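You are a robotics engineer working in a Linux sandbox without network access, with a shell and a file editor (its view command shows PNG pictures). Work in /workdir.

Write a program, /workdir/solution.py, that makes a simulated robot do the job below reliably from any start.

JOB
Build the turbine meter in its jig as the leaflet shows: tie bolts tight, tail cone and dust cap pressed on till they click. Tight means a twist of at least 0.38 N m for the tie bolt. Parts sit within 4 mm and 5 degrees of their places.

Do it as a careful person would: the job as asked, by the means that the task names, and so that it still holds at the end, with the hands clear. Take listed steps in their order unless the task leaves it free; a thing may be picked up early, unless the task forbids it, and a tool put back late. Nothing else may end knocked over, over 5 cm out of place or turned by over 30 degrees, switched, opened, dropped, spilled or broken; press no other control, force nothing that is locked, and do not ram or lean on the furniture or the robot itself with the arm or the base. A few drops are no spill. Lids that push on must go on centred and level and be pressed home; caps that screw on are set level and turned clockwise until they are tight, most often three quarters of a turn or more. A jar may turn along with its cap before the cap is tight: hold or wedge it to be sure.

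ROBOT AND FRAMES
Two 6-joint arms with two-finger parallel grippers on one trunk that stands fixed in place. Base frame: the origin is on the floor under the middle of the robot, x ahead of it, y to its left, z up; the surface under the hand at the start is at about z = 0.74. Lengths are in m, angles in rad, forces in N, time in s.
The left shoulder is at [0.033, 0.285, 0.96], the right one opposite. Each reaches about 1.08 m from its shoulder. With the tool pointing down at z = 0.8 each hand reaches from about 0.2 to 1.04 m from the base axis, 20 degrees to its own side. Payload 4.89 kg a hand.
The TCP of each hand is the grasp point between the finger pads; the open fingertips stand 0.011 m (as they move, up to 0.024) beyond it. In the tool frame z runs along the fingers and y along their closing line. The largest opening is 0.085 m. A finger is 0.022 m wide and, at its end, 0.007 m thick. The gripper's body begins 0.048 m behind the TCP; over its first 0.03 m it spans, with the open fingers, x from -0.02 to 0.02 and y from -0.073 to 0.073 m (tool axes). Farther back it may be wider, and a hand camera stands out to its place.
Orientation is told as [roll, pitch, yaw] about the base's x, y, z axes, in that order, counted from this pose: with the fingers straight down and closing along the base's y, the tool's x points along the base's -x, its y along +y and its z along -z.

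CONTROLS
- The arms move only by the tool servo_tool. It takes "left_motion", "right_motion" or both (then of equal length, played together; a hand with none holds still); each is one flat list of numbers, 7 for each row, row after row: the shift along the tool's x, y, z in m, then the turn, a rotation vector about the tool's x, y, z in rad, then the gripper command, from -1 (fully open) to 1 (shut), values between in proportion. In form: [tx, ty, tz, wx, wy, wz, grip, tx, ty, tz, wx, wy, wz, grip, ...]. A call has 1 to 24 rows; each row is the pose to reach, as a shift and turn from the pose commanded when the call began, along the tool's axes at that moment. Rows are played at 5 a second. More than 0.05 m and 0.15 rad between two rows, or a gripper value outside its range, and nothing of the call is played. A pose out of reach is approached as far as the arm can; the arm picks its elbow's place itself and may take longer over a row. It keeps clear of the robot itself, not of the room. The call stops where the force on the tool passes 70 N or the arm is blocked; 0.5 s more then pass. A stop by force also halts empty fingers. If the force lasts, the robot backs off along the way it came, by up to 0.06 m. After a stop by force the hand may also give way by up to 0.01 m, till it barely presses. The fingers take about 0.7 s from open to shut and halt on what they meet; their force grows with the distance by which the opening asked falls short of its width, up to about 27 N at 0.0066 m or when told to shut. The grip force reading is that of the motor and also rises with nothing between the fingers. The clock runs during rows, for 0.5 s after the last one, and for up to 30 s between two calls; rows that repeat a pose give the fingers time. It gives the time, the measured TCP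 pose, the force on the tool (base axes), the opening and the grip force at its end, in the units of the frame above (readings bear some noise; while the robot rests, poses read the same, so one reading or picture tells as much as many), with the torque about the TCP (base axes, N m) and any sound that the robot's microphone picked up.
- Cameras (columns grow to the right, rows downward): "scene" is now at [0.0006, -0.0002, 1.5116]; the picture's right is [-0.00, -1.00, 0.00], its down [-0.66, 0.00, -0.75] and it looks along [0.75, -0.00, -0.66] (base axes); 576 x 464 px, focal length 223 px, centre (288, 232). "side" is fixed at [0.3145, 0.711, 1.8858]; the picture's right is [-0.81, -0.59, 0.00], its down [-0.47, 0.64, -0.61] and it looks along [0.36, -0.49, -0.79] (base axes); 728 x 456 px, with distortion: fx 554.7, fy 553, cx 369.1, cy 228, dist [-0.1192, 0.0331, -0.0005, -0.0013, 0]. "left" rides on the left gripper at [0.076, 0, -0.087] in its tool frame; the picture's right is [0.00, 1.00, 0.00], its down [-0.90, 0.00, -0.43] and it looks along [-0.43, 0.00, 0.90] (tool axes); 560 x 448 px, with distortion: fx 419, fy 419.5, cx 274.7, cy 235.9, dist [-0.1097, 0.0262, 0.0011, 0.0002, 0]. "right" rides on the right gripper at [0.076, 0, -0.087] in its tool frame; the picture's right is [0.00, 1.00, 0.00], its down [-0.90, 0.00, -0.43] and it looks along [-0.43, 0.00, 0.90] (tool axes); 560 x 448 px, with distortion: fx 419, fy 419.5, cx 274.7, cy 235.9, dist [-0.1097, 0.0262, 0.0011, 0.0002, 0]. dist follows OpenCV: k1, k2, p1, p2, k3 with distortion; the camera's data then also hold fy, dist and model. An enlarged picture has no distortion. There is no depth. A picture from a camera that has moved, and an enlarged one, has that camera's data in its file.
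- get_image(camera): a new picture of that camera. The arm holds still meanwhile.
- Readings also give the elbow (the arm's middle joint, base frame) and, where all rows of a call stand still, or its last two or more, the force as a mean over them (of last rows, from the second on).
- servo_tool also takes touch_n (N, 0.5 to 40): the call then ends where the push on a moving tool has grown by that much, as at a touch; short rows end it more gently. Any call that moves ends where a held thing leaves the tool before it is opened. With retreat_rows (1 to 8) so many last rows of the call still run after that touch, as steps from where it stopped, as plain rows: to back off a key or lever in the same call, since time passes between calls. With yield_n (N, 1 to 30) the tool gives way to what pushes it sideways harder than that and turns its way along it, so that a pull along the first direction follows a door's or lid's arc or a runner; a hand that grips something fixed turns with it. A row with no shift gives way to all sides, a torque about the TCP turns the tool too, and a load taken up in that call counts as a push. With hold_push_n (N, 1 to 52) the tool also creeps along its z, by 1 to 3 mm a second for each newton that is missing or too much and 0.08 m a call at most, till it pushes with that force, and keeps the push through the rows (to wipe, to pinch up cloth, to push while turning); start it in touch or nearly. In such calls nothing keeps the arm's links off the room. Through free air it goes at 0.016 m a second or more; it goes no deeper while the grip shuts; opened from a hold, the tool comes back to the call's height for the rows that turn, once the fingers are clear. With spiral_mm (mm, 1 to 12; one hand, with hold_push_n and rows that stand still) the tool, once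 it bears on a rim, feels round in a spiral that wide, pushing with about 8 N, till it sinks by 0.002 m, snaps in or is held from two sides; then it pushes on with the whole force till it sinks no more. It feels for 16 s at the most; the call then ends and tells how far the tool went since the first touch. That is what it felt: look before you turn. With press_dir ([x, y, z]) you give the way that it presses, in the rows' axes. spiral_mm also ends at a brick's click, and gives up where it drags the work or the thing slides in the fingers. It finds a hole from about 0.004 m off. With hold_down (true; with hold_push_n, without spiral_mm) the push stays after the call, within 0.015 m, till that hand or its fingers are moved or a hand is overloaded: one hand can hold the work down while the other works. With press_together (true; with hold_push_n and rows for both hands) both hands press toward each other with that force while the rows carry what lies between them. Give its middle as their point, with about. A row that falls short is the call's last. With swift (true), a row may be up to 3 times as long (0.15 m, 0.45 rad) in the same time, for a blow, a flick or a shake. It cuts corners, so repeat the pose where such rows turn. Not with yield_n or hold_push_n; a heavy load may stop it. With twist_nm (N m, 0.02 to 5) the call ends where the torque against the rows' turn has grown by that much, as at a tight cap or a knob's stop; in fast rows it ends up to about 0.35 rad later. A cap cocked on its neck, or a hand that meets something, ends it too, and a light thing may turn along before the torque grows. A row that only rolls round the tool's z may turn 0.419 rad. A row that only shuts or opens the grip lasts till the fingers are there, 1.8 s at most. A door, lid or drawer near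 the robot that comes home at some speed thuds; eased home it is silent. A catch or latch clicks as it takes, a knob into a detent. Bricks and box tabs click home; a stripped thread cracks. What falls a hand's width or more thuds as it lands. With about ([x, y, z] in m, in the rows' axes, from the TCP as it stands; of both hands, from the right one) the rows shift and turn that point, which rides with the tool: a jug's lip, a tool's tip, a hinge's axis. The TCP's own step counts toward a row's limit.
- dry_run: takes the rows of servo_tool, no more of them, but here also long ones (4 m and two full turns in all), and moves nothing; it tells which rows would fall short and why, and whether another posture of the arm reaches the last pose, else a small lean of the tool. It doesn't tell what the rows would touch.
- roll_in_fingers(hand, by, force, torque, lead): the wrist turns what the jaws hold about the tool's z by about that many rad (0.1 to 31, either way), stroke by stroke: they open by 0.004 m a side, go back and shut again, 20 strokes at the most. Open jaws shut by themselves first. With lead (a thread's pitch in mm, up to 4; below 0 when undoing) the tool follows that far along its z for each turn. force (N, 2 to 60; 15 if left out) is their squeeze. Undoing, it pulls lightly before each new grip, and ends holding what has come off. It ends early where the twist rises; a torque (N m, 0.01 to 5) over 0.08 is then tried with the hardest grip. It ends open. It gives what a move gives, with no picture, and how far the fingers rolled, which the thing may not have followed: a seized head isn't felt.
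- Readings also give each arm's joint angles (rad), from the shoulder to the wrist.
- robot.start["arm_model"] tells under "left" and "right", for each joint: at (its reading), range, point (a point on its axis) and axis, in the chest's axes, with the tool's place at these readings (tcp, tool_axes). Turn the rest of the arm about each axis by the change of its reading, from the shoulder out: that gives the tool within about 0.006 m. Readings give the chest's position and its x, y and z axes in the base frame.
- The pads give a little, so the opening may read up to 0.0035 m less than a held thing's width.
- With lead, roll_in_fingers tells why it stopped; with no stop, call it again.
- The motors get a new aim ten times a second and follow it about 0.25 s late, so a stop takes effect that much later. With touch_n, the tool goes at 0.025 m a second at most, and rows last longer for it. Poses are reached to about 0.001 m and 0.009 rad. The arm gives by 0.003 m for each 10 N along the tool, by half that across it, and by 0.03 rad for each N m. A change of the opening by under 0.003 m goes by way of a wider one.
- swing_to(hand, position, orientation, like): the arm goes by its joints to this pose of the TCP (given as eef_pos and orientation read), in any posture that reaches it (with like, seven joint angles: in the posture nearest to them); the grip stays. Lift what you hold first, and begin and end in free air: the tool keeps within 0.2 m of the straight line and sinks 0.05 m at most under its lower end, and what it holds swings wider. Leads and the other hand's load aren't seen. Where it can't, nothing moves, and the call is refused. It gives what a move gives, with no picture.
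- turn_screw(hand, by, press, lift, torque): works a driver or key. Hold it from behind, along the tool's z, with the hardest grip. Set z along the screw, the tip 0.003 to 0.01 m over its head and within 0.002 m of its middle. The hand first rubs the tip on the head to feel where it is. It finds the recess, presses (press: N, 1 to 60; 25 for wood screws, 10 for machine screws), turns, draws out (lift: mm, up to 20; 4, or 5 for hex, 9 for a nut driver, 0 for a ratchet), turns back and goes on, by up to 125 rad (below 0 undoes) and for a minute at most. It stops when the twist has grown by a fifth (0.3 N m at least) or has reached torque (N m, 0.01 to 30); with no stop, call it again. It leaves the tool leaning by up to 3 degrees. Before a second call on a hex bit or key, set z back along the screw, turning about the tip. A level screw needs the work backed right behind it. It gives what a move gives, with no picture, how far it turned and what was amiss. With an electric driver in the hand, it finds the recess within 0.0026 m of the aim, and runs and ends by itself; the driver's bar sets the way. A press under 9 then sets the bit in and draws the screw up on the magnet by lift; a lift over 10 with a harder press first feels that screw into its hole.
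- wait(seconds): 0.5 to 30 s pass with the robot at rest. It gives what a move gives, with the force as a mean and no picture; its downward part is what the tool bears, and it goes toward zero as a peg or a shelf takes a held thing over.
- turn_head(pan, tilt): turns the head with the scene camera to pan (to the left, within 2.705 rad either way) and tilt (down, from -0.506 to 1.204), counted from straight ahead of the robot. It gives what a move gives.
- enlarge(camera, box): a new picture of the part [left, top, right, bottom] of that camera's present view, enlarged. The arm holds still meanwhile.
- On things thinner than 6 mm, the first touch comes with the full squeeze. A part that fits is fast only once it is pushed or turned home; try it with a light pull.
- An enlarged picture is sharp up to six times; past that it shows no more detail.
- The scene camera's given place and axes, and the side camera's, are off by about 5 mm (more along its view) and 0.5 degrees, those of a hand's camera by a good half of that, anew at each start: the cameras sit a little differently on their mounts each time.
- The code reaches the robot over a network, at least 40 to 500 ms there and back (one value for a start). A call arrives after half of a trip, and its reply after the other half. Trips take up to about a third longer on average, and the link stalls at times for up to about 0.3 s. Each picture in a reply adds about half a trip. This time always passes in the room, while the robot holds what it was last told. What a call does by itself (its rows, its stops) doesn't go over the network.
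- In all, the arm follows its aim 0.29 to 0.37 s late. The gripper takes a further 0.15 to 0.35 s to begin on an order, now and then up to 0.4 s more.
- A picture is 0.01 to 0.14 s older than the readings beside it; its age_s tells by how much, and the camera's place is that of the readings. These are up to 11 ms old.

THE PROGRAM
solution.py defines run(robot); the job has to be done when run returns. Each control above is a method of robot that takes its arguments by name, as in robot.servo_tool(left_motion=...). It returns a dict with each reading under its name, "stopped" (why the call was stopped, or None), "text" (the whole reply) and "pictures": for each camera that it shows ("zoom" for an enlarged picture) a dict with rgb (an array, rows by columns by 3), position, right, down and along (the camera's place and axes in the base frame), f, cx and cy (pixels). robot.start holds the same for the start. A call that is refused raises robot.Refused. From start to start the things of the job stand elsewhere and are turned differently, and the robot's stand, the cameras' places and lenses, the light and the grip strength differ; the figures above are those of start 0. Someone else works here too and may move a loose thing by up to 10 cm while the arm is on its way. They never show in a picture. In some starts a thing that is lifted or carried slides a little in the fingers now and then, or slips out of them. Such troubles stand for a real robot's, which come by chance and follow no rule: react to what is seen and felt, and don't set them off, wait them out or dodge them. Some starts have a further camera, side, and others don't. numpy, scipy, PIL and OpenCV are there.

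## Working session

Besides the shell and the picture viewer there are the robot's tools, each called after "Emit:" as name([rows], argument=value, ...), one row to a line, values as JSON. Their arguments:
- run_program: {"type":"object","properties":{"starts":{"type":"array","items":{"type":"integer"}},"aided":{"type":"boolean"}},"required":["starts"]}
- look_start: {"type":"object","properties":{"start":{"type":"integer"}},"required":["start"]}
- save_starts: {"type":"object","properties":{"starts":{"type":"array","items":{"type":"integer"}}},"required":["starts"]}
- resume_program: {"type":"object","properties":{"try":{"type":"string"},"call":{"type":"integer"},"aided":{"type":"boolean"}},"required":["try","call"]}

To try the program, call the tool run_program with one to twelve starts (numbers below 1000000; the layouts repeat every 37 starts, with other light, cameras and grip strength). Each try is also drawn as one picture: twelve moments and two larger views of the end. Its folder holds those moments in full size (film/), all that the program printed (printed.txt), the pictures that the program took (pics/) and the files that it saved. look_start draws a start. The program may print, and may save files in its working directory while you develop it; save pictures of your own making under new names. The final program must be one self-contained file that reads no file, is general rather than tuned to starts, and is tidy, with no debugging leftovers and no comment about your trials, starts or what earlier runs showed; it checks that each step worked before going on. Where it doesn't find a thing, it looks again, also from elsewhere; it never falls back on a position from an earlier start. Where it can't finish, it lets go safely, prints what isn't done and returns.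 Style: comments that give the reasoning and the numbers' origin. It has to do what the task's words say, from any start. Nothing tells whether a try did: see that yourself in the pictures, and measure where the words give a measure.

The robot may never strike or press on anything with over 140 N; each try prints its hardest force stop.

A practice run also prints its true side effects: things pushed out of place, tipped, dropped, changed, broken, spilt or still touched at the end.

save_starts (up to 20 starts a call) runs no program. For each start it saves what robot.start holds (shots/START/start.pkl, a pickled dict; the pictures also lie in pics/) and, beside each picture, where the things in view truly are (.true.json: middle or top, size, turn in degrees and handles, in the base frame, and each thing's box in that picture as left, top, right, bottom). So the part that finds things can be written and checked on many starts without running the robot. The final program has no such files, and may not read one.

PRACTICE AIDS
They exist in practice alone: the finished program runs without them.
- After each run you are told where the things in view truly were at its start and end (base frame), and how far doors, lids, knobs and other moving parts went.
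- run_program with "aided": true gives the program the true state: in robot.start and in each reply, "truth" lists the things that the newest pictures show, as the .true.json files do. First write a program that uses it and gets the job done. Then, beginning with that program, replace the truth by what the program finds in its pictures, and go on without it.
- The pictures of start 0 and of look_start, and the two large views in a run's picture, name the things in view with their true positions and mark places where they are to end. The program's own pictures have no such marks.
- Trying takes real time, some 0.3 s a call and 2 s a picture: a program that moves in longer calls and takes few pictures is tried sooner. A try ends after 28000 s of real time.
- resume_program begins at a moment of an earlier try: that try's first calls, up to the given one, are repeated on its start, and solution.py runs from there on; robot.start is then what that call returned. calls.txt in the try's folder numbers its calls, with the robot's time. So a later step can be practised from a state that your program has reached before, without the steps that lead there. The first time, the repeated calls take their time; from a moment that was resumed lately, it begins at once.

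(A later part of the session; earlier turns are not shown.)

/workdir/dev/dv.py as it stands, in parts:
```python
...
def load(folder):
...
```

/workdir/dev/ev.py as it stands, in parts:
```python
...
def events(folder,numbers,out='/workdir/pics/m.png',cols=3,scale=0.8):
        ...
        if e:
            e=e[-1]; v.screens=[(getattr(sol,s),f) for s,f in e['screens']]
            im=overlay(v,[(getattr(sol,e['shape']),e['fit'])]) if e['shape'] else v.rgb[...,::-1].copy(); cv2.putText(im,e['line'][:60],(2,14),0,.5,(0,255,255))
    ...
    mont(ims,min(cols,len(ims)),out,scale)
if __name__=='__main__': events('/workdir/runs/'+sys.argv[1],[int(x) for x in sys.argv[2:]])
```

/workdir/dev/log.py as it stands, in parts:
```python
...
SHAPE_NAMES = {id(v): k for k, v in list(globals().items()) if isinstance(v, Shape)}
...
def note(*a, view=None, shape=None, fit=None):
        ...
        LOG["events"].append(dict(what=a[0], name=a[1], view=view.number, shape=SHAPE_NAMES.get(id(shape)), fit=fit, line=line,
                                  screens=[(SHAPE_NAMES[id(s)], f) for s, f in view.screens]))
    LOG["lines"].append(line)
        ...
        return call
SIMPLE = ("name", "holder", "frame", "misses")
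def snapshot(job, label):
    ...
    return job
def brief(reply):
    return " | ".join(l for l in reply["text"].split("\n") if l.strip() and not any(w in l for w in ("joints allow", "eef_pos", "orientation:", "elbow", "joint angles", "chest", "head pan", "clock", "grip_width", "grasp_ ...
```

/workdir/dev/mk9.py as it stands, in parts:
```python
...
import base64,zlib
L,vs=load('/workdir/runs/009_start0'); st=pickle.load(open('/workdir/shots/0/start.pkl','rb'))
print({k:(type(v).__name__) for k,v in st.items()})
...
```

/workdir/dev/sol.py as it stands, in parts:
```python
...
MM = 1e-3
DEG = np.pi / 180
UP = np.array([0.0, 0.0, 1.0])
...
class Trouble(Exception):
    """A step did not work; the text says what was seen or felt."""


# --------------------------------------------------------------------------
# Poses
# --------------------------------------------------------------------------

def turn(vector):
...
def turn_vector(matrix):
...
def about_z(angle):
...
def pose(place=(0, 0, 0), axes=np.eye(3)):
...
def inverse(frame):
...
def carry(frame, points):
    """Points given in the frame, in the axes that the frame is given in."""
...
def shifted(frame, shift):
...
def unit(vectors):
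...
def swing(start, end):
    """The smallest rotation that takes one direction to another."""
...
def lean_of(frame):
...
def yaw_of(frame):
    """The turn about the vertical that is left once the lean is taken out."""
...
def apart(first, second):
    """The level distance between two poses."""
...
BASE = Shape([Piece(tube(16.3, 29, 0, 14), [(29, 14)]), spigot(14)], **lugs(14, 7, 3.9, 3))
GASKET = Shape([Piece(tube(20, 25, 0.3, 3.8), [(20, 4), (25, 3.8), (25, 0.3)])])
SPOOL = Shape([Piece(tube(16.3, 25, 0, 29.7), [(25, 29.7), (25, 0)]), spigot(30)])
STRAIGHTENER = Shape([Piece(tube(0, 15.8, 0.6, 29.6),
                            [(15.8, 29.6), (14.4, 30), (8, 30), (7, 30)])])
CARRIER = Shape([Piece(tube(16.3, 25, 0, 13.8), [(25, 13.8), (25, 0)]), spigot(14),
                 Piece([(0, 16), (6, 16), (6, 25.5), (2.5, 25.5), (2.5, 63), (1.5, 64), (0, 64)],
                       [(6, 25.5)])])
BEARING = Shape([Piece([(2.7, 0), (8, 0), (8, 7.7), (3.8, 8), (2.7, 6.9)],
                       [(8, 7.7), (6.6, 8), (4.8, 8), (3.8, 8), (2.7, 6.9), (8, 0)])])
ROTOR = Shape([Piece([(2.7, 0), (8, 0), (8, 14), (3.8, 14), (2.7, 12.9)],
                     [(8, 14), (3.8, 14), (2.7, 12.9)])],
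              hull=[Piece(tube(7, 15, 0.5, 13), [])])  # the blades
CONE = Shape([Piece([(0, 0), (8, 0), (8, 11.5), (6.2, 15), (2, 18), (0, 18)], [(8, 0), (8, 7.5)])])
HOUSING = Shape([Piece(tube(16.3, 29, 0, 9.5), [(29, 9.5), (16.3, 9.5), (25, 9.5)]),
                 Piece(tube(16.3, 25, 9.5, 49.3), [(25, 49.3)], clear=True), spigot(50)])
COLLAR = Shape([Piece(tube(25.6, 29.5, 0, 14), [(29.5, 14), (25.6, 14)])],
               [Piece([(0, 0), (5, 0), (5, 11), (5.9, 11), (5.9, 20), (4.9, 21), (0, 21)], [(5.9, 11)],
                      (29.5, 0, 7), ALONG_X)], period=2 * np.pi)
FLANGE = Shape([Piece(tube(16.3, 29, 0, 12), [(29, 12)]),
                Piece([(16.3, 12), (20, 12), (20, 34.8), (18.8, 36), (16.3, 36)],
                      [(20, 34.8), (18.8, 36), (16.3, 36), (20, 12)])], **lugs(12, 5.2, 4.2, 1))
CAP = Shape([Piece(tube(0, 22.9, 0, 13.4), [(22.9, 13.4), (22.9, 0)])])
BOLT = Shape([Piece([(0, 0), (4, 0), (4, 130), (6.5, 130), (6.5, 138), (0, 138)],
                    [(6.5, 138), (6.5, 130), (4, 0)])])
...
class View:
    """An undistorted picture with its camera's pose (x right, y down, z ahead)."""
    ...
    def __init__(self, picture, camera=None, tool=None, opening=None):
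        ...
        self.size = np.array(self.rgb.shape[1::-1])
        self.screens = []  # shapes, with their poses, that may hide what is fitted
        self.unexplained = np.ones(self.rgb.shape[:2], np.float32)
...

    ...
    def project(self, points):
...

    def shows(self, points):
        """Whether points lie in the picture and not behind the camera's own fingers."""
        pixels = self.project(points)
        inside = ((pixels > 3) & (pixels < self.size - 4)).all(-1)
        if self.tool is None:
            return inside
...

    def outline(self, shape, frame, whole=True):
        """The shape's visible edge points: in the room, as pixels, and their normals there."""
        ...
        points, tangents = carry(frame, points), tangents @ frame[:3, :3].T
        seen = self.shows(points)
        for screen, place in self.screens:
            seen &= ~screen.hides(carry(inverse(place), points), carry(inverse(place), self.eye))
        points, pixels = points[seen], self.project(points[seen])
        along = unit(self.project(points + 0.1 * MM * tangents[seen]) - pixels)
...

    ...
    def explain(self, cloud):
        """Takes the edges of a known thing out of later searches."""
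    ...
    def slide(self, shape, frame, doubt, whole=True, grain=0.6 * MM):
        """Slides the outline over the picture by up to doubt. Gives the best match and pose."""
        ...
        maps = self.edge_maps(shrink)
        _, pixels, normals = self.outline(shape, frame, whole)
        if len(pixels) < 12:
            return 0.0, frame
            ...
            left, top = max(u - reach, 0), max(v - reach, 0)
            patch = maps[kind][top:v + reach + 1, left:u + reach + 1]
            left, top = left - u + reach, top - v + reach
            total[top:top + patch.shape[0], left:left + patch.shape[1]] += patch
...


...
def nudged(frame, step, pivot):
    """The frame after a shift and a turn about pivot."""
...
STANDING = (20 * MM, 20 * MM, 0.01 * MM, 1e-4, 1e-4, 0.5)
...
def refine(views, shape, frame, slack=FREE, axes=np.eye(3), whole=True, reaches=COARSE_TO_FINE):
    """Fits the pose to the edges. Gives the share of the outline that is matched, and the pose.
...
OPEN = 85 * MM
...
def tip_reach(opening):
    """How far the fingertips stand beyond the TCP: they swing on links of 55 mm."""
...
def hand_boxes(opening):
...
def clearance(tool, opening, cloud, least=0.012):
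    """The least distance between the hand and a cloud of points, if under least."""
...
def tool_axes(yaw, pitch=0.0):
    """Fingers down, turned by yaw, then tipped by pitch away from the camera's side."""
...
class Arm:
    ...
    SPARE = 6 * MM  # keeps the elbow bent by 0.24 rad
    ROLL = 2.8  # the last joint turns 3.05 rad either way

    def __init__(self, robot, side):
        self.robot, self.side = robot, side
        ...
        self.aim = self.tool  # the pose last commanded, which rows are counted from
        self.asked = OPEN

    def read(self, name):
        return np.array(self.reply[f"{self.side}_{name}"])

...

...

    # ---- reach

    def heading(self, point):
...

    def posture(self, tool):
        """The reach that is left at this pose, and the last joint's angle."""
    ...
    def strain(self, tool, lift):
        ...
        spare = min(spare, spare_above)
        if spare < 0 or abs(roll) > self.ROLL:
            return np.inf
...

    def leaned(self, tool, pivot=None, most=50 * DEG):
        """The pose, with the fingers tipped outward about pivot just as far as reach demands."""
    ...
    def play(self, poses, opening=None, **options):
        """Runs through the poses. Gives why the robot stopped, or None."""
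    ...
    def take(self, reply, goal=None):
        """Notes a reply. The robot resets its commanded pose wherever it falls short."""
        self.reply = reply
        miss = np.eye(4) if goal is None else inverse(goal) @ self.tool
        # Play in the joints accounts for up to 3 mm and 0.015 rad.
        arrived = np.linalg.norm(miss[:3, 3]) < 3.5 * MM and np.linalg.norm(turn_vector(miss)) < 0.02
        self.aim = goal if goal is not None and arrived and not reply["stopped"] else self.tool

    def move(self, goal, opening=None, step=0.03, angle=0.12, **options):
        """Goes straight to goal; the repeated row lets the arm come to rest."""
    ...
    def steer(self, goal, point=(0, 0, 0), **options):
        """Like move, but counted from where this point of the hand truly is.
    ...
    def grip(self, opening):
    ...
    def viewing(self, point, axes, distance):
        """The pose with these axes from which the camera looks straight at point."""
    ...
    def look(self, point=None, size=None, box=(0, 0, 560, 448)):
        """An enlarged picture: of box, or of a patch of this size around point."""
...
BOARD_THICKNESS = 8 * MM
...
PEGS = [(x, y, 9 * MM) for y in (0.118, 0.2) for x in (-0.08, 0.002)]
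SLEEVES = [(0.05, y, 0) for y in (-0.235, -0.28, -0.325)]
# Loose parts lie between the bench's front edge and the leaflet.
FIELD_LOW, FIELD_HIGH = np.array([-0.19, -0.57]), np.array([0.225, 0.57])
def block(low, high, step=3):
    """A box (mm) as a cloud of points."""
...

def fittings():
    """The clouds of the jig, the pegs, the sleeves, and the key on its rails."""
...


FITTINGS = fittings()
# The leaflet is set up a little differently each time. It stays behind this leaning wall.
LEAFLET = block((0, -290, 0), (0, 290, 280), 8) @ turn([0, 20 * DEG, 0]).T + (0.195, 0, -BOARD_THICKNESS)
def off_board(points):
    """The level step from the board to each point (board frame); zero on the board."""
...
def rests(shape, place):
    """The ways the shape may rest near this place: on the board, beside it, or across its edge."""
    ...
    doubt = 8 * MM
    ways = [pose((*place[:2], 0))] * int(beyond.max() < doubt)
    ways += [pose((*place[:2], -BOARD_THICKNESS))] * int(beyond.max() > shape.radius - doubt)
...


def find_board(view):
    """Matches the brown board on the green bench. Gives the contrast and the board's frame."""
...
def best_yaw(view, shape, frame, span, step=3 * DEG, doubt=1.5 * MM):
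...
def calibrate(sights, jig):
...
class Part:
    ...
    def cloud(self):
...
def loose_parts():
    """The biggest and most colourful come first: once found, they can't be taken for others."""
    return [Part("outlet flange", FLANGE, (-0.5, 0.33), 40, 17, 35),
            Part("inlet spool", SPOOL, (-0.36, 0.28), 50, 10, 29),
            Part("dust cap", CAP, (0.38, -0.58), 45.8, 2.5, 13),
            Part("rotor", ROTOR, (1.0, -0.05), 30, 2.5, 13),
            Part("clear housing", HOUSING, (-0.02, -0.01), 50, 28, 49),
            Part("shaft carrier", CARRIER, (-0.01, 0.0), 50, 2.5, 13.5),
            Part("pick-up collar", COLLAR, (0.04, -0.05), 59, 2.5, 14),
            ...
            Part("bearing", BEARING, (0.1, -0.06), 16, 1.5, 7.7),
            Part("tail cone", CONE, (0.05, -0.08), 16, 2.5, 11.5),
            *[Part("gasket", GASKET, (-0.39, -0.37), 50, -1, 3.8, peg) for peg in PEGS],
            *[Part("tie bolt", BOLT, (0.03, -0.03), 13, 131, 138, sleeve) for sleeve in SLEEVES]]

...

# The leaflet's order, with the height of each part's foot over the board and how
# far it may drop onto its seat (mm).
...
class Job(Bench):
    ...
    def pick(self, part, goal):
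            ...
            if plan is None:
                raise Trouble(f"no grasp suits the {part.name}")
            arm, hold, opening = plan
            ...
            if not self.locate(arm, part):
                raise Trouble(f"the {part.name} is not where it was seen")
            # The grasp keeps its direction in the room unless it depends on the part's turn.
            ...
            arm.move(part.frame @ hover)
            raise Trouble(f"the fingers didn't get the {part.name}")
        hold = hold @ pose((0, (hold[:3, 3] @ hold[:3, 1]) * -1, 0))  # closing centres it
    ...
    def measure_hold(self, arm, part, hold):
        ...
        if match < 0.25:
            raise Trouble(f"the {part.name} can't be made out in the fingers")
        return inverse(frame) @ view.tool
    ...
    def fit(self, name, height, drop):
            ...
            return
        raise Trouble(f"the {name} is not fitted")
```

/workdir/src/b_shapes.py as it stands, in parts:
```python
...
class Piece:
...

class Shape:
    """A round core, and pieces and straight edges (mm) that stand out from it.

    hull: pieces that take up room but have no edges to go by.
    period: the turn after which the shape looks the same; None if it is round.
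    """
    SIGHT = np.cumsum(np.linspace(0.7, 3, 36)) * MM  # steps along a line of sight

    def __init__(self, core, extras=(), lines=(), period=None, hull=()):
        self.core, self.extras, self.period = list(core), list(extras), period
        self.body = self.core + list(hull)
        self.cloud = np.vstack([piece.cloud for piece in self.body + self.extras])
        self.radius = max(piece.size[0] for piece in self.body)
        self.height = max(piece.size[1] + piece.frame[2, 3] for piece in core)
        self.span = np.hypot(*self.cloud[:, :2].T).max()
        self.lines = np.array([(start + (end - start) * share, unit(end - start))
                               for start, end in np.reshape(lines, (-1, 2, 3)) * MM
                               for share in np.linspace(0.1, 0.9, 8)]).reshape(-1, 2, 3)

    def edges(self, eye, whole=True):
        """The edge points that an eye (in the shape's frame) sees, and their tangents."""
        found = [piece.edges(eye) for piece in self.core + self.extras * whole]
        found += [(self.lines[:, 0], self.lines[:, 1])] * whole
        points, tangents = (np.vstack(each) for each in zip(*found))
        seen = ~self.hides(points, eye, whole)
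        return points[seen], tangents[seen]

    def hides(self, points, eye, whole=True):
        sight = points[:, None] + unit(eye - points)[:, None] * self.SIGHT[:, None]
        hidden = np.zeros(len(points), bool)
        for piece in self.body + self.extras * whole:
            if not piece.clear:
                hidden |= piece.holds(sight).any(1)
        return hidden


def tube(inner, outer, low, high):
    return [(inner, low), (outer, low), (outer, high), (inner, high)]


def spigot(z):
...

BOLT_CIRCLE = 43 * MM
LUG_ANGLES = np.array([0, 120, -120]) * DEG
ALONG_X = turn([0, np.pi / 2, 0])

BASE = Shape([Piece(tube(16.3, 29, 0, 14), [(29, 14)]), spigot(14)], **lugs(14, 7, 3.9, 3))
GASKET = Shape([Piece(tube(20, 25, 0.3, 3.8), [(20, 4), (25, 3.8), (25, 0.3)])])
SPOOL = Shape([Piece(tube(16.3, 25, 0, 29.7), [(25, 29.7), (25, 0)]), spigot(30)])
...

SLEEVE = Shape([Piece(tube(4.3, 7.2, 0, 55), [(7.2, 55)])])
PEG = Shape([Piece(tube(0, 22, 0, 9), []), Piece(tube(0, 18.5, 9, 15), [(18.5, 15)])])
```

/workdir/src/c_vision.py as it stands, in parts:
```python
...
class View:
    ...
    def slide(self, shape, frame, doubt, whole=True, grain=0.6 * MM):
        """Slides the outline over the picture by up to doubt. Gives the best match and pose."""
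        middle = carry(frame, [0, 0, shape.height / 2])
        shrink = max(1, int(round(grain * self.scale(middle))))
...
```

View /workdir/pics/m.png

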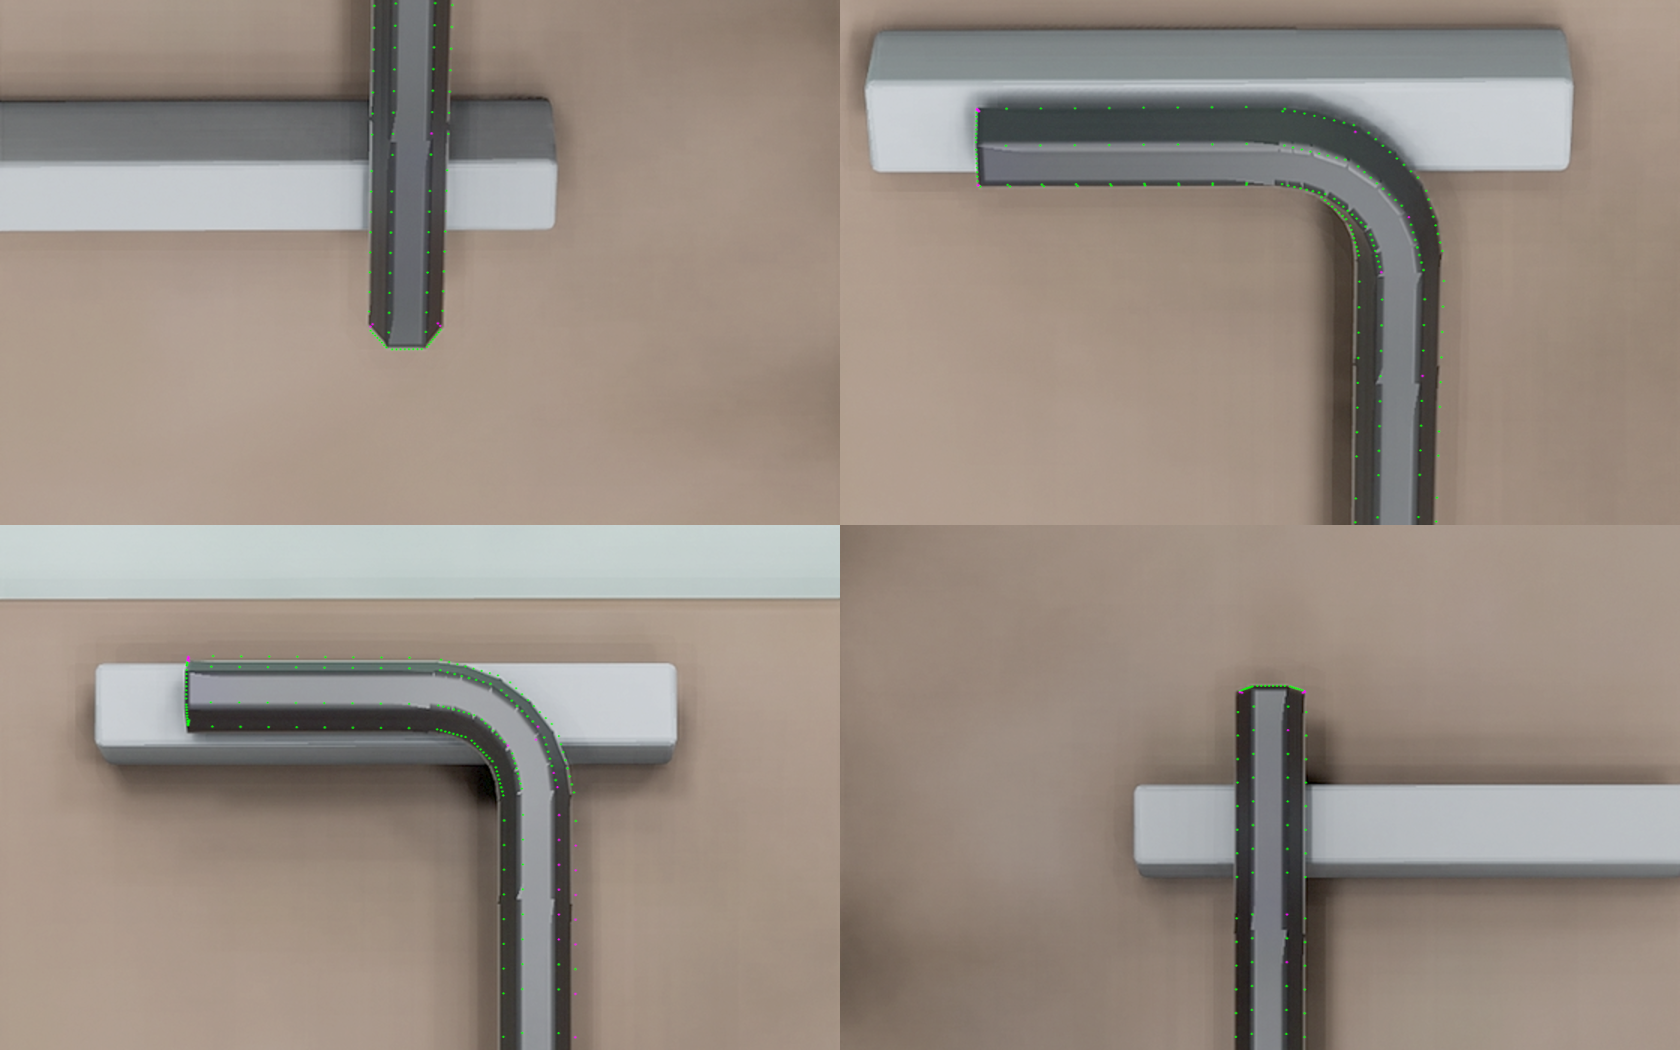

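```bash
cd /workdir; cp -r src dev/src_v1; python3 - <<'EOF'
s=open('src/b_shapes.py').read()
a=s.index('class Shape:'); b=s.index('def tube(')
s=s[:a]+'''class Shape:
    """A round core, and pieces and straight edges (mm) that stand out from it.

    hull: pieces that take up room but have no edges to go by.
    period: the turn after which the shape looks the same; None if it is round.
    """
    SIGHT = np.cumsum(np.linspace(0.7, 3, 36)) * MM  # steps along a line of sight

    def __init__(self, core, extras=(), lines=(), period=None, hull=()):
        self.core, self.extras, self.period = list(core), list(extras), period
        self.body = self.core + list(hull)
        self.cloud = np.vstack([piece.cloud for piece in self.body + self.extras])
        self.radius = max(piece.size[0] for piece in self.body)
        self.height = self.cloud[:, 2].max()
        self.middle = UP * self.height / 2
        self.span = np.hypot(*self.cloud[:, :2].T).max()
        self.lines = np.array([(start + (end - start) * (k + 0.5) / count, unit(end - start))
                               for start, end in np.reshape(lines, (-1, 2, 3)) * MM
                               for count in [1 + int(np.linalg.norm(end - start) / (2 * MM))]
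                               for k in range(count)]).reshape(-1, 2, 3)

    def edges(self, eye, whole=True):
        """The edge points that an eye (in the shape's frame) sees, and their tangents.

        whole: with all that stands out from the core, whose turn must then be known.
        """
        whole = whole or not self.core
        found = [piece.edges(eye) for piece in self.core + self.extras * whole]
        found += [(self.lines[:, 0], self.lines[:, 1])] * whole
        points, tangents = (np.vstack(each) for each in zip(*found))
        seen = ~self.hides(points, eye, whole)
        return points[seen], tangents[seen]

    def hides(self, points, eye, whole=True):
        sight = points[:, None] + unit(eye - points)[:, None] * self.SIGHT[:, None]
        hidden = np.zeros(len(points), bool)
        for piece in self.body + self.extras * whole:
            if not piece.clear:
                hidden |= piece.holds(sight).any(1)
        return hidden


'''+s[b:]
s=s.replace('''BOLT_CIRCLE = 43 * MM
''','''def bent_hexagon(long, short, bend, corner):
    """The hex key, standing on its long arm, with the short one along x."""
    tilts = np.r_[0, 0, 30, 60, 90, 90] * DEG
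    path = np.c_[bend - bend * np.cos(tilts), 0 * tilts, long - bend + bend * np.sin(tilts)]
    path[0, 2], path[-1, 0] = 0, short
    section = np.array([about_z(angle) @ [corner, 0, 0] for angle in np.arange(7) * 60 * DEG])
    rings = [spot + section @ turn([0, tilt, 0]).T for spot, tilt in zip(path, tilts)]
    lines = [(a[k], b[k]) for a, b in zip(rings, rings[1:]) for k in range(6)]
    lines += [ring[k:k + 2] for ring in (rings[0], rings[-1]) for k in range(6)]
    rods = [Piece(tube(0, 0.87 * corner, 0, np.linalg.norm(b - a)), [], a, swing(UP, unit(b - a)))
            for a, b in zip(path, path[1:])]
    return Shape([], lines=lines, period=2 * np.pi, hull=rods)


BOLT_CIRCLE = 43 * MM
''')
s=s.replace('''BASE = Shape([Piece(tube(16.3, 29, 0, 14), [(29, 14)]), spigot(14)], **lugs(14, 7, 3.9, 3))
''','''BASE = Shape([Piece(tube(16.3, 29, 0, 14), [(29, 14)]), spigot(14)], **lugs(14, 7, 3.9, 3))
''')
a=s.index('SLEEVE = Shape')
s=s[:a]+'''KEY = bent_hexagon(91, 32.5, 10, 3.4)

JIG_PINS = Shape([], hull=[Piece(tube(0, 3.2, 0, 12), [], about_z(angle) @ [43, y, 0])
                           for angle in LUG_ANGLES for y in (-14.5, 14.5)])
PEG = Shape([Piece(tube(0, 22, 0, 9), []), Piece(tube(0, 18.5, 9, 15), [(18.5, 15)])])
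SLEEVE = Shape([Piece(tube(4.3, 7.2, 0, 55), [(7.2, 55)])])
RAIL = Shape([], hull=[Piece(tube(0, 5, 0, 55), [], (-27.5, 0, 5), ALONG_X)])
'''
s=s.replace('''
KEY = bent''','''KEY = bent''') if False else s
s=s.replace("Piece(tube(20, 25, 0.3, 3.8), [(20, 4), (25, 3.8), (25, 0.3)])","Piece(tube(20, 25, 0, 4), [(20, 4), (25, 3.8), (25, 0.3)])")
open('src/b_shapes.py','w').write(s)
s=open('src/c_vision.py').read()
s=s.replace("carry(frame, [0, 0, shape.height / 2])","carry(frame, shape.middle)")
open('src/c_vision.py','w').write(s)
EOF
grep -n "survey\|locate flow\|locate pick" runs/009_start0/notes.txt | grep -i "straight\|collar" | cut -c1-160; cat runs/009_start3/notes.txt | tail -5 | cut -c1-200;  tail -3 runs/009_start3/calls.txt
```

```text
7:   61 survey pick-up collar 0.52 (690.0 -410.4 742.4 l4.5 y108)
8:   61 survey flow straightener 0.61 (781.5 168.2 748.1 l0.0 y-0)
31:  157 locate flow straightener 0.28 (782.5 162.3 747.5 l0.0 y-0) -2.16 1.49 #23
37:  172 survey pick-up collar 0.62 (689.8 -410.0 748.1 l0.0 y108)
38:  172 survey flow straightener 0.50 (910.0 136.7 748.1 l0.0 y-0)
43:  199 locate flow straightener 0.91 (909.4 137.1 747.5 l0.0 y-0) -0.84 0.29 #32
51:  223 survey pick-up collar 0.55 (689.3 -409.9 742.4 l4.5 y108)
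52:  223 survey flow straightener 0.47 (844.6 76.6 748.1 l0.0 y-0)
57:  248 locate flow straightener 0.88 (845.4 76.7 747.5 l0.0 y-0) -0.61 0.32 #41
131:  544 locate pick-up collar 0.43 (690.5 -412.5 744.2 l8.0 y93) 0.30 7.96 #68
133:  548 locate pick-up collar 0.35 (691.2 -410.3 745.2 l10.0 y2) -0.70 9.99 #69
136:  559 survey pick-up collar 0.36 (690.0 -409.7 742.4 l4.5 y108)
138:  580 locate pick-up collar 0.46 (690.2 -412.6 744.0 l7.5 y105) -0.60 7.54 #78
140:  584 locate pick-up collar 0.39 (692.5 -410.3 744.3 l8.2 y2) 1.61 8.21 #79
143:  596 survey pick-up collar 0.31 (689.8 -409.7 748.1 l0.0 y108)
145:  615 locate pick-up collar 0.76 (690.0 -410.0 748.1 l0.0 y108) 0.45 1.42 #88
   96 check gasket 1.00 [0.01 0.49 -0.01] 0.06 1.00 [0.00 0.49 14.00] -0.00 #15
   96 plan inlet spool right 64.00 [0.23 -0.10] (726.5 -221.3 779.4 l0.0 y-0)
  102 locate inlet spool 0.88 (726.4 -221.1 748.3 l0.0 y-45) -0.26 0.04 #16
  108 down [0.36 -0.28 -0.61] None
  110 grip 48.20 [0.70 -0.40 -0.40]
41 110.0 s servo_tool
42 112.7 s servo_tool
43 114.9 s servo_tool
```

```bash
cd /workdir/dev; export OMP_NUM_THREADS=1 OPENBLAS_NUM_THREADS=1; python3 - <<'EOF'
from dv import *
L,vs=load('/workdir/runs/009_start0'); B=L['board']
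T=pose((0.7815,0.1682,0.7481))
for v in vs[9:17]:
    print(v.number,v.side,int(v.f),len(v.outline(STRAIGHTENER,T)[0]), v.project(T[:3,3]), len(STRAIGHTENER.edges(carry(inverse(T),v.eye))[0]))
EOF
```

```text
9 right 801 0 [747.13 325.42] 223
10 right 791 0 [1182.28  325.99] 223
11 right 966 0 [878.61  42.61] 223
12 right 957 0 [1324.06   43.87] 223
13 left 803 222 [427.39 332.85] 222
14 left 792 36 [-15.53 333.38] 222
15 left 968 222 [422.73  42.9 ] 222
16 left 957 0 [-29.54  46.05] 222
```

```bash
cd /workdir; python3 - <<'EOF'
s=open('src/c_vision.py').read()
s=s.replace('''    def shows(self, points):
        """Whether points lie in the picture and not behind the camera's own fingers."""
        pixels = self.project(points)
        inside = ((pixels > 3) & (pixels < self.size - 4)).all(-1)
''','''    def shows(self, points, border=4):
        """Whether points lie in the picture and not behind the camera's own fingers."""
        pixels = self.project(points)
        inside = ((pixels > border) & (pixels < self.size - 1 - border)).all(-1)
''')
s=s.replace('''    def outline(self, shape, frame, whole=True):''','''    def outline(self, shape, frame, whole=True, border=4):''')
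s=s.replace('''        seen = self.shows(points)
        for screen, place in self.screens:
            seen &= ~screen.hides(carry(inverse(place), points), carry(inverse(place), self.eye))
''','''        seen = self.shows(points, border)
        for screen in self.screens:
            local = inverse(screen.frame)
            seen &= ~screen.shape.hides(carry(local, points), carry(local, self.eye))
''')
s=s.replace("self.screens = []  # shapes, with their poses, that may hide what is fitted","self.screens = []  # things that may hide what is fitted")
s=s.replace('''        _, pixels, normals = self.outline(shape, frame, whole)
        if len(pixels) < 12:''','''        # What lies outside the picture counts as not matched, or any scrap would do.
        _, pixels, normals = self.outline(shape, frame, whole, border=-np.inf)
        if len(pixels) < 12:''')
s=s.replace('''            patch = maps[kind][top:v + reach + 1, left:u + reach + 1]
''','''            patch = maps[kind][top:max(v + reach + 1, 0), left:max(u + reach + 1, 0)]
''')
open('src/c_vision.py','w').write(s)

s=open('src/e_board.py').read()
a=s.index('PEGS = '); b=s.index('# Loose parts lie')
s=s[:a]+'''PEGS = [(x, y, 0) for y in (0.118, 0.2) for x in (-0.08, 0.002)]
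SLEEVES = [(0.05, y, 0) for y in (-0.235, -0.28, -0.325)]
RAILS = [(0.1233, y, 0) for y in (-0.2674, -0.3464)]
GASKET_LEVEL = 9.3 * MM  # on the shoulder of its peg
KEY_PLACE = pose((0.109, -0.2555, 0.013), turn([np.pi / 2, 0, 0]))  # lying across the rails
'''+s[b:]
a=s.index('def fittings'); b=s.index('# The leaflet is set')
s=s[:a]+s[b:]
s=s.replace("ways = [pose((*place[:2], 0))] * int(beyond.max() < doubt)","ways = [pose((*place[:2], 0))] * int(beyond.max() < max(shape.span - shape.radius, doubt))")
open('src/e_board.py','w').write(s)

s=open('src/d_hand.py').read()
s=s.replace('''        self.asked = OPEN

''','''        self.asked = OPEN
        self.clicks = 0  # how many the microphone has picked up

''')
s=s.replace('''        self.reply = reply
        miss =''','''        self.reply = reply
        self.clicks += any(line.startswith("heard") and ("snap" in line or "click" in line)
                           for line in reply["text"].splitlines())
        miss =''')
s=s.replace('''    # ---- reach
''','''    def holds(self, width):
        """Whether the fingers are shut on something this wide. The pads give by up to 3.5 mm."""
        return self.asked == 0 and -4.5 * MM < self.opening - width < 1.5 * MM

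    # ---- reach
''')
s=s.replace('''        if spare < 0 or abs(roll) > self.ROLL:''','''        if spare < 0 or abs(roll) > self.ROLL or -tool[2, 2] < np.cos(self.TILT):''')
s=s.replace('''    ROLL = 2.8  # the last joint turns 3.05 rad either way
''','''    ROLL = 2.8  # the last joint turns 3.05 rad either way
    TILT = 63 * DEG  # any flatter, and the wrist would come down to the bench
''')
open('src/d_hand.py','w').write(s)
EOF
cat > src/e_parts.py <<'EOF'


def headroom(tool, opening):
    """How far the hand may sink from this pose (board frame).

    The fingertips keep 1.2 mm over the board or the bench, the rest of the hand 8 mm.
    """
    tips = [(x * MM, side * (opening / 2 + y * MM), tip_reach(opening) - back * MM)
            for x in (-11, 0, 11) for y, back in ((0, 0), (7, 0), (14, 6)) for side in (-1, 1)]
    tips = carry(tool, tips)
    floor = -BOARD_THICKNESS * (np.linalg.norm(off_board(tips), axis=1) > 1.5 * MM)
    body = (hand_boxes(opening)[4:] * tool[2, :3]).min(1).sum(1).min() + tool[2, 3]
    return min((tips[:, 2] - floor).min() - 1.2 * MM, body - 8 * MM)


# --------------------------------------------------------------------------
# The parts
# --------------------------------------------------------------------------

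class Thing:
    """A shape and its pose in the room; None while that isn't known."""

    def __init__(self, shape, frame=None):
        self.shape, self.frame = shape, frame

    @property
    def cloud(self):
        return carry(self.frame, self.shape.cloud)

    def middle(self, frame=None):
        return carry(self.frame if frame is None else frame, self.shape.middle)


class Part(Thing):
    """A thing to be picked up.

    tint: its usual colour, as View.tint gives it.
    width: the diameter at which it is gripped; zone: between which heights over its foot it
    has that diameter; tips: how high the fingertips should be (all in mm).
    """

    def __init__(self, name, shape, tint, width, zone, tips):
        super().__init__(shape)
        self.name, self.tint = name, np.array(tint)
        self.width, self.zone, self.tips = width * MM, np.array(zone) * MM, tips * MM
        self.propped = False  # it rests on a fitting or on the stack, at a known height
        self.misses = []  # places where a close look didn't find it

    def grasp(self, yaw, pitch):
        """The tool's pose in the part's frame. Tipped pads take it near their lower corner."""
        axes = tool_axes(yaw, pitch)
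        contact = [5 * MM * np.clip(pitch / (16 * DEG), -1, 1), 0, tip_reach(self.width)]
        return pose(UP * self.tips - axes @ contact, axes)

    def bite(self, hold):
        """Over what length the pads bear on the part."""
        heights = np.arange(*self.zone, 0.2 * MM)
        x, _, z = carry(inverse(hold), heights[:, None] * UP).T
        return 0.2 * MM * ((abs(x) < 11 * MM) & (z < tip_reach(self.width))).sum()

    def stances(self):
        """The grasps worth trying as it stands or lies now, each with its cost."""
        if lean_of(self.frame) < 45 * DEG:
            return [((pitch / 20) ** 2, self.grasp(yaw * DEG, pitch * DEG))
                    for yaw in range(0, 360, 15) for pitch in range(-32, 41, 8)]
        # A part on its side is taken slantwise, so that the hand can stand it up. The fingers
        # close along its x, which is level.
        return [(abs(abs(pitch) - 55) / 20, self.grasp(yaw * DEG, pitch * DEG))
                for yaw in (-90, 90) for pitch in (-90, -60, -55, -50, -45, 45, 50, 55, 60, 90)]

    def discord(self, view, frame):
        """Zero if the picture has the part's colour at this pose, more as it differs."""
        points = carry(frame, self.shape.body[0].cloud[::3])
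        points = points[view.shows(points)]
        if len(points) < 5:
            return 1.0
        tint = np.median(view.tint(view.project(points)[None])[0], 0)
        # Light and camera may halve or double the saturation, and add a cast of about 0.1.
        expected = self.tint * np.clip(tint @ self.tint / (self.tint @ self.tint), 0.55, 2)
        return max(np.linalg.norm(tint - expected) - 0.1 - 0.2 * np.linalg.norm(expected), 0.0)


def scattered_parts():
    """The biggest and most colourful come first: once found, they can't be taken for others."""
    return [Part("outlet flange", FLANGE, (-0.5, 0.33), 40, (12, 35), 17),
            Part("inlet spool", SPOOL, (-0.36, 0.28), 50, (0, 29), 10),
            Part("dust cap", CAP, (0.38, -0.58), 45.8, (0, 13), 2.5),
            Part("rotor", ROTOR, (1.0, -0.05), 30, (0, 13), 2.5),
            Part("clear housing", HOUSING, (-0.02, -0.01), 50, (10, 49), 28),
            Part("shaft carrier", CARRIER, (-0.01, 0.0), 50, (0, 13.5), 2.5),
            Part("pick-up collar", COLLAR, (0.04, -0.05), 59, (0, 14), 2.5),
            Part("flow straightener", STRAIGHTENER, (0.05, -0.13), 31.6, (0, 29.5), 20),
            Part("bearing", BEARING, (0.1, -0.06), 16, (0, 7.7), 1.5),
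            Part("bearing", BEARING, (0.1, -0.06), 16, (0, 7.7), 1.5),
            Part("tail cone", CONE, (0.05, -0.08), 16, (0, 11.5), 2.5)]


def laid_out_parts(board):
    """The parts that begin on the board's fittings."""
    gasket = "gasket", GASKET, (-0.39, -0.37), 50, (0, 4), -1
    bolt = "tie bolt", BOLT, (0.03, -0.03), 13, (130, 138), 131
    key = "hex key", KEY, (0.03, -0.03), 6.8, (0, 82), 61.5
    parts = []
    for kind, place in ([(gasket, pose(place + UP * GASKET_LEVEL)) for place in PEGS]
                        + [(bolt, pose(place)) for place in SLEEVES] + [(key, KEY_PLACE)]):
        parts.append(Part(*kind))
        parts[-1].frame, parts[-1].propped = board @ place, True
    return parts


def way_in(hold):
    """From where the hand comes (part's frame): along the axis, or along well slanted fingers."""
    return UP if hold[2, 2] < -np.cos(42 * DEG) else -hold[:3, 2]


def likeliest(view, shape, ways, doubt):
    """Tries each of several poses. Gives the best match and pose."""
    match, frame = max((view.slide(shape, way, doubt, whole=False) for way in ways),
                       key=lambda trial: trial[0])
    if shape.period and lean_of(frame) < 45 * DEG:
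        return best_yaw(view, shape, frame, shape.period)
    return match, frame


def search(part, views, board):
    """Looks all over the field for the part. Gives the merit and pose of the likeliest find."""
    def rated(view, match, frame):
        place = carry(inverse(board), part.middle(frame))
        inside = (place[:2] > FIELD_LOW).all() and (place[:2] < FIELD_HIGH).all()
        misses = sum(apart(frame, miss) < 0.012 for miss in part.misses)
        return inside * match - 3 * part.discord(view, frame) - 0.15 * misses, frame, place, view

    spots = block((*FIELD_LOW / MM + 20, 0), (*FIELD_HIGH / MM - 20, 0), 65)[::2]
    upright = [rated(view, *view.slide(part.shape, board @ pose(spot), 0.035, whole=False))
               for view in views for spot in spots[view.shows(carry(board, spots))]]
    finds = []
    for _, _, place, view in sorted(upright, key=lambda trial: -trial[0]):
        if len(finds) < 5 and all(np.linalg.norm(place - find[2]) > 0.015 for find in finds):
            ways = [board @ way for way in rests(part.shape, place)]
            finds.append(rated(view, *likeliest(view, part.shape, ways, 0.012)))
    return max(finds, key=lambda find: find[0])[:2]
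EOF
cat > src/f_bench.py <<'EOF'


# --------------------------------------------------------------------------
# The bench: where things are, and safe moves among them
# --------------------------------------------------------------------------

FOUND = 0.36  # true finds rate 0.4 to 0.8 in a survey, chance ones up to 0.35
MATCHED = 0.55  # a close fit matches 0.65 to 1 of a true outline, and under 0.5 of a false one
HOVER = 65 * MM  # the hand looks from this far before its grasp; a bolt is then out of its sleeve
ABOVE = 20 * MM  # a part is measured in the fingers this far over the stack
RETREAT = 40 * MM  # the hand looks at its work from this far back

# Where a part is to go. period: the turn after which it sits as well; None if any will do.
# entry: how far over its seat it first meets anything. drop: how far over its seat it may be
# let go, where the fingers can't follow it. host: the cloud of what it goes on; others: of the
# rest that stands near.
Goal = collections.namedtuple("Goal", "frame period entry drop host others")
# hold: the tool's pose in the part's frame. seat: the goal's pose that suits this hold.
Grasp = collections.namedtuple("Grasp", "arm hold opening seat")


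def passage(tool, way, opening, cloud):
    """The hand's least clearance at this pose and on its way from there."""
    return min(clearance(shifted(tool, share * way), opening, cloud) for share in (0, 0.25, 0.5, 1))


def rising(frame):
    """The direction in which a part comes off its seat."""
    return frame[:3, 2] if lean_of(frame) < 5 * DEG else UP


class Bench:
    def __init__(self, robot):
        self.robot = robot
        self.arms = [Arm(robot, side) for side in ("left", "right")]
        self.workers = []  # the arms that reach the jig
        self.board = None
        self.pegs, self.sleeves, self.rails = [], [], []
        self.stack = []  # the jig with its base, and all that is fitted
        self.loose = scattered_parts()
        self.surveys = 0

    def things(self, *without):
        return [thing for thing in self.pegs + self.sleeves + self.rails + self.stack + self.loose
                if thing not in without and thing.frame is not None]

    def obstacles(self, point, *without):
        """The points of all things that a hand working at point could meet."""
        cloud = np.vstack([thing.cloud for thing in self.things(*without)]
                          + [carry(self.board, LEAFLET)])
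        # Seen from above, the hand's body ends 0.1 m from the TCP; leaning adds to that.
        return cloud[np.hypot(*(cloud - point)[:, :2].T) < 0.17 + 1.2 * (cloud[:, 2] - point[2])]

    # ---- moving

    def travel(self, arm, goal, opening=None, below=0.025):
        """Goes to goal by way of a height that clears everything on the bench.

        below: how far the fingers or their load hang under the TCP.
        """
        for other in self.arms:
            if other is not arm:
                self.park(other)
        self.cross(arm, goal, opening, below)

    def park(self, arm):
        if apart(arm.aim, arm.park) > 0.01:
            self.cross(arm, arm.park, None, 0.025)

    def cross(self, arm, goal, opening, below):
        # The bolts in their sleeves stand 138 mm high, the finished meter 165 mm.
        height = self.board[2, 3] + 0.18 + below
        start = [arm.aim]
        if apart(arm.aim, goal) > 0.015 or np.linalg.norm(turn_vector(inverse(arm.aim) @ goal)) > 0.2:
            for end in (arm.aim, goal):
                over = arm.leaned(shifted(end, UP * max(height - end[2, 3], 0)))
                start += arm.line(start[-1], end if over is None else over, 0.04, 0.13)
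        path = start[1:] + arm.line(start[-1], goal, 0.03, 0.12)
        stopped = arm.play(path + [goal], opening)
        if stopped:
            raise Trouble(f"the {arm.side} arm was stopped on its way: {stopped}")

    def sight(self, arm, point, yaw, pitch, distance):
        """Takes the hand to where its camera looks at point."""
        goal = arm.leaned(arm.viewing(point, tool_axes(yaw, pitch), distance), point)
        if goal is None:
            raise Trouble(f"the {arm.side} arm can't get a view of {np.round(point, 2)}")
        self.travel(arm, goal, OPEN)

    # ---- finding

    def find_jig(self):
        contrast, self.board = find_board(View(self.robot.start["pictures"]["scene"]))
        jig = self.board[:3, 3]
        self.workers = [arm for arm in self.arms if np.hypot(*(jig - arm.shoulder)[:2]) < 0.97]
        sights = []
        for arm in self.workers:
            heading = arm.heading(jig)
            if not sights:
                self.sight(arm, jig, heading, 0, 0.3)
                view = arm.look(jig, 0.22)
                frame = view.slide(BASE, self.board, 0.04, grain=1 * MM)[1]
                match, self.board = refine([view], BASE, best_yaw(view, BASE, frame, 18 * DEG)[1], STANDING)
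                note("jig", contrast, match)
                jig = self.board[:3, 3]
            for yaw, pitch, distance in ((0, -20, 0.24), (80, 0, 0.23), (0, 20, 0.27), (-80, 0, 0.23)):
                self.sight(arm, jig, heading + yaw * DEG, pitch * DEG, distance)
                sights.append((arm, arm.look(jig, 0.15)))
        matches, self.board = calibrate(sights, self.board)
        note("calibrated", matches, self.board)
        self.furnish()

    def furnish(self):
        """Enters what has its place on the board."""
        self.stack = [Thing(JIG_PINS, self.board), Thing(BASE, self.board)]
        self.pegs, self.sleeves, self.rails = (
            [Thing(shape, self.board @ pose(place)) for place in places]
            for shape, places in ((PEG, PEGS), (SLEEVE, SLEEVES), (RAIL, RAILS)))
        self.loose += laid_out_parts(self.board)

    def survey(self):
        """Pictures the whole field and finds the loose parts. Each survey stands elsewhere."""
        yaw, pitch, distance = ((0, 0, 0.6), (50, -12, 0.5), (-50, -12, 0.5))[self.surveys % 3]
        self.surveys += 1
        views = []
        for side in (-1, 1):
            spot = carry(self.board, (0.11 if yaw == 0 else 0.02, 0.24 * side, 0))
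            arm = min(self.workers, key=lambda each: np.linalg.norm(spot - each.shoulder))
            self.sight(arm, spot, yaw_of(self.board) + yaw * side * DEG, pitch * DEG, distance)
            views += [arm.look(carry(self.board, (x, y * side, 0)), 0.27)
                      for x in (-0.075, 0.11) for y in (0.125, 0.4)]
        # A part keeps its place if a picture shows it there, or if none has a clear view of it.
        for part in self.loose:
            if part.frame is not None and not part.propped:
                matches = [view.slide(part.shape, part.frame, 3 * MM)[0] for view in views
                           if view.shows(part.cloud).all()]
                note("still", part.name, matches)
                if max(matches, default=1) < FOUND:
                    part.frame = None
        for thing, view in itertools.product(self.things(), views):
            view.explain(thing.cloud)
        for part in [part for part in self.loose if part.frame is None]:
            merit, frame = search(part, views, self.board)
            note("survey", part.name, merit, frame)
            if merit > FOUND:
                part.frame = frame
                for view in views:
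                    view.explain(part.cloud)

    def close_view(self, arm, part, frame, margin):
        """An enlarged picture of the part at this pose."""
        view = arm.look(part.middle(frame), 2 * part.shape.span + part.shape.height / 2 + margin)
        view.screens = [thing for thing in self.things(part) if apart(thing.frame, frame) < 0.08]
        return view

    def locate(self, arm, part):
        """Measures the part's pose in a close picture, and says whether it is there."""
        shape, known = part.shape, part.frame
        view = self.close_view(arm, part, known, 0.025)
        if part.propped:
            lean = 1e-4 if shape is BOLT else 0.03
            match, frame = refine([view], shape, likeliest(view, shape, [known], 0.01)[1],
                                  (0.01, 0.01, 0.01 * MM, lean, lean, 0.2))
            error, free = 0, frame
        else:
            ways = [self.board @ way for way in rests(shape, carry(inverse(self.board), part.middle()))]
            trials = [view.slide(shape, way, 0.01, whole=False) for way in [known] + ways]
            slack = (0.01, 0.01, 2 * MM, 0.2, 0.2, 0.2)
            trials = [refine([view], shape, frame, slack, whole=False)
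                      for _, frame in sorted(trials, key=lambda trial: -trial[0])[:3]]
            frame = max(trials, key=lambda trial: trial[0])[1]
            match, frame = refine([view], shape, likeliest(view, shape, [frame], 1 * MM)[1], slack)
            free = frame
            if lean_of(frame) < 2.5 * DEG:
                level = np.r_[0, 0, 0, turn_vector(swing(frame[:3, 2], UP))]
                frame = nudged(frame, level, part.middle(frame))
            # One picture tells the distance poorly, but the lowest point rests on something.
            lowest = carry(frame, shape.cloud)[:, 2].min() - self.board[2, 3]
            error = min(-lowest, -BOARD_THICKNESS - lowest, key=abs)
            ray = part.middle(frame) - view.eye
            frame = shifted(frame, ray * error / ray[2])
        note("locate", part.name, match, frame, error / MM, lean_of(free) / DEG, part.discord(view, frame), view=view, shape=shape, fit=free)
        if match < MATCHED or abs(error) > 5 * MM or part.discord(view, frame) > 0.1:
            part.misses.append(known)
            part.frame, part.propped = None, False
            return False
        if not shape.period and lean_of(frame) < 45 * DEG:  # a round part's turn is ours to choose
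            frame = pose(frame[:3, 3], swing(known[:3, 2], frame[:3, 2]) @ known[:3, :3])
        part.frame = frame
        return True

    # ---- planning

    def goal(self, part, frame, host, period=None, drop=0.0):
        """Describes a place for the part on or in the host things."""
        others = self.obstacles(frame[:3, 3], part, *host)
        host = np.vstack([np.zeros((0, 3))] + [thing.cloud for thing in host])
        under = np.hypot(*(host - frame[:3, 3])[:, :2].T) < part.shape.radius + 5 * MM
        entry = host[under, 2].max(initial=frame[2, 3]) - frame[2, 3]
        return Goal(frame, period, entry, drop, host[host[:, 2] > frame[2, 3] - 0.02], others)

    def holds(self, part, stances):
        """The grasps that reach the part where it lies: (cost, arm, hold), the cheapest first."""
        found = []
        higher = UP if lean_of(part.frame) < 45 * DEG else part.frame[2, :3]
        for cost, hold in stances:
            lack = max(-headroom(inverse(self.board) @ part.frame @ hold, part.width), 0)
            hold = shifted(hold, higher * lack / (higher @ part.frame[2, :3]))
            bite, way = part.bite(hold), part.frame[:3, :3] @ way_in(hold) * HOVER
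            if bite > 3 * MM:
                found += [(cost + (2 * lack / bite) ** 2 + arm.strain(part.frame @ hold, way), arm, hold)
                          for arm in self.workers]
        return sorted((each for each in found if each[0] < np.inf), key=lambda each: each[0])

    def best_seat(self, arm, part, hold, goal):
        """The easiest of the goal's poses at which the hand has room, with its cost."""
        lift, opening = UP * (goal.entry + ABOVE), part.width + 8 * MM
        seats = [goal.frame @ pose(axes=about_z(angle))
                 for angle in np.arange(0, 2 * np.pi - 0.01, goal.period or 15 * DEG)]
        costs = [arm.strain(seat @ hold, lift) for seat in seats]
        for k in np.argsort(costs)[:np.isfinite(costs).sum()]:
            tool = shifted(seats[k], UP * goal.drop) @ hold
            ways = lift, seats[k][:3, :3] @ way_in(hold) * RETREAT
            if headroom(inverse(self.board) @ tool, opening) > -0.5 * MM and all(
                    passage(tool, way, opening, cloud) > room for way in ways
                    for cloud, room in ((goal.host, 0.3 * MM), (goal.others, 4 * MM))):
                return costs[k], seats[k]
        return np.inf, None

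    def plan(self, part, goal, stances):
        """The Grasp that suits both the part's place and the goal, or None."""
        cloud = self.obstacles(part.middle(), part)
        least, best = np.inf, None
        for cost, arm, hold in self.holds(part, stances):
            if cost + 0.3 > least:
                break
            way = way_in(hold) * HOVER
            if passage(hold, way, part.width + 4 * MM, part.shape.cloud) < 1.5 * MM:
                continue
            # Open by 7 mm a side, or by 3 mm where room is short; 12 mm of room is plenty.
            tool, way = part.frame @ hold, part.frame[:3, :3] @ way
            crowding, opening = min(
                (extra + 12 * MM / max(passage(tool, way, opening, cloud), 1e-6) - 1, opening)
                for extra, opening in ((0, part.width + 14 * MM), (1.5, part.width + 6 * MM)))
            if crowding < 12 and cost + crowding < least:
                strain, seat = self.best_seat(arm, part, hold, goal)
                if cost + crowding + strain < least:
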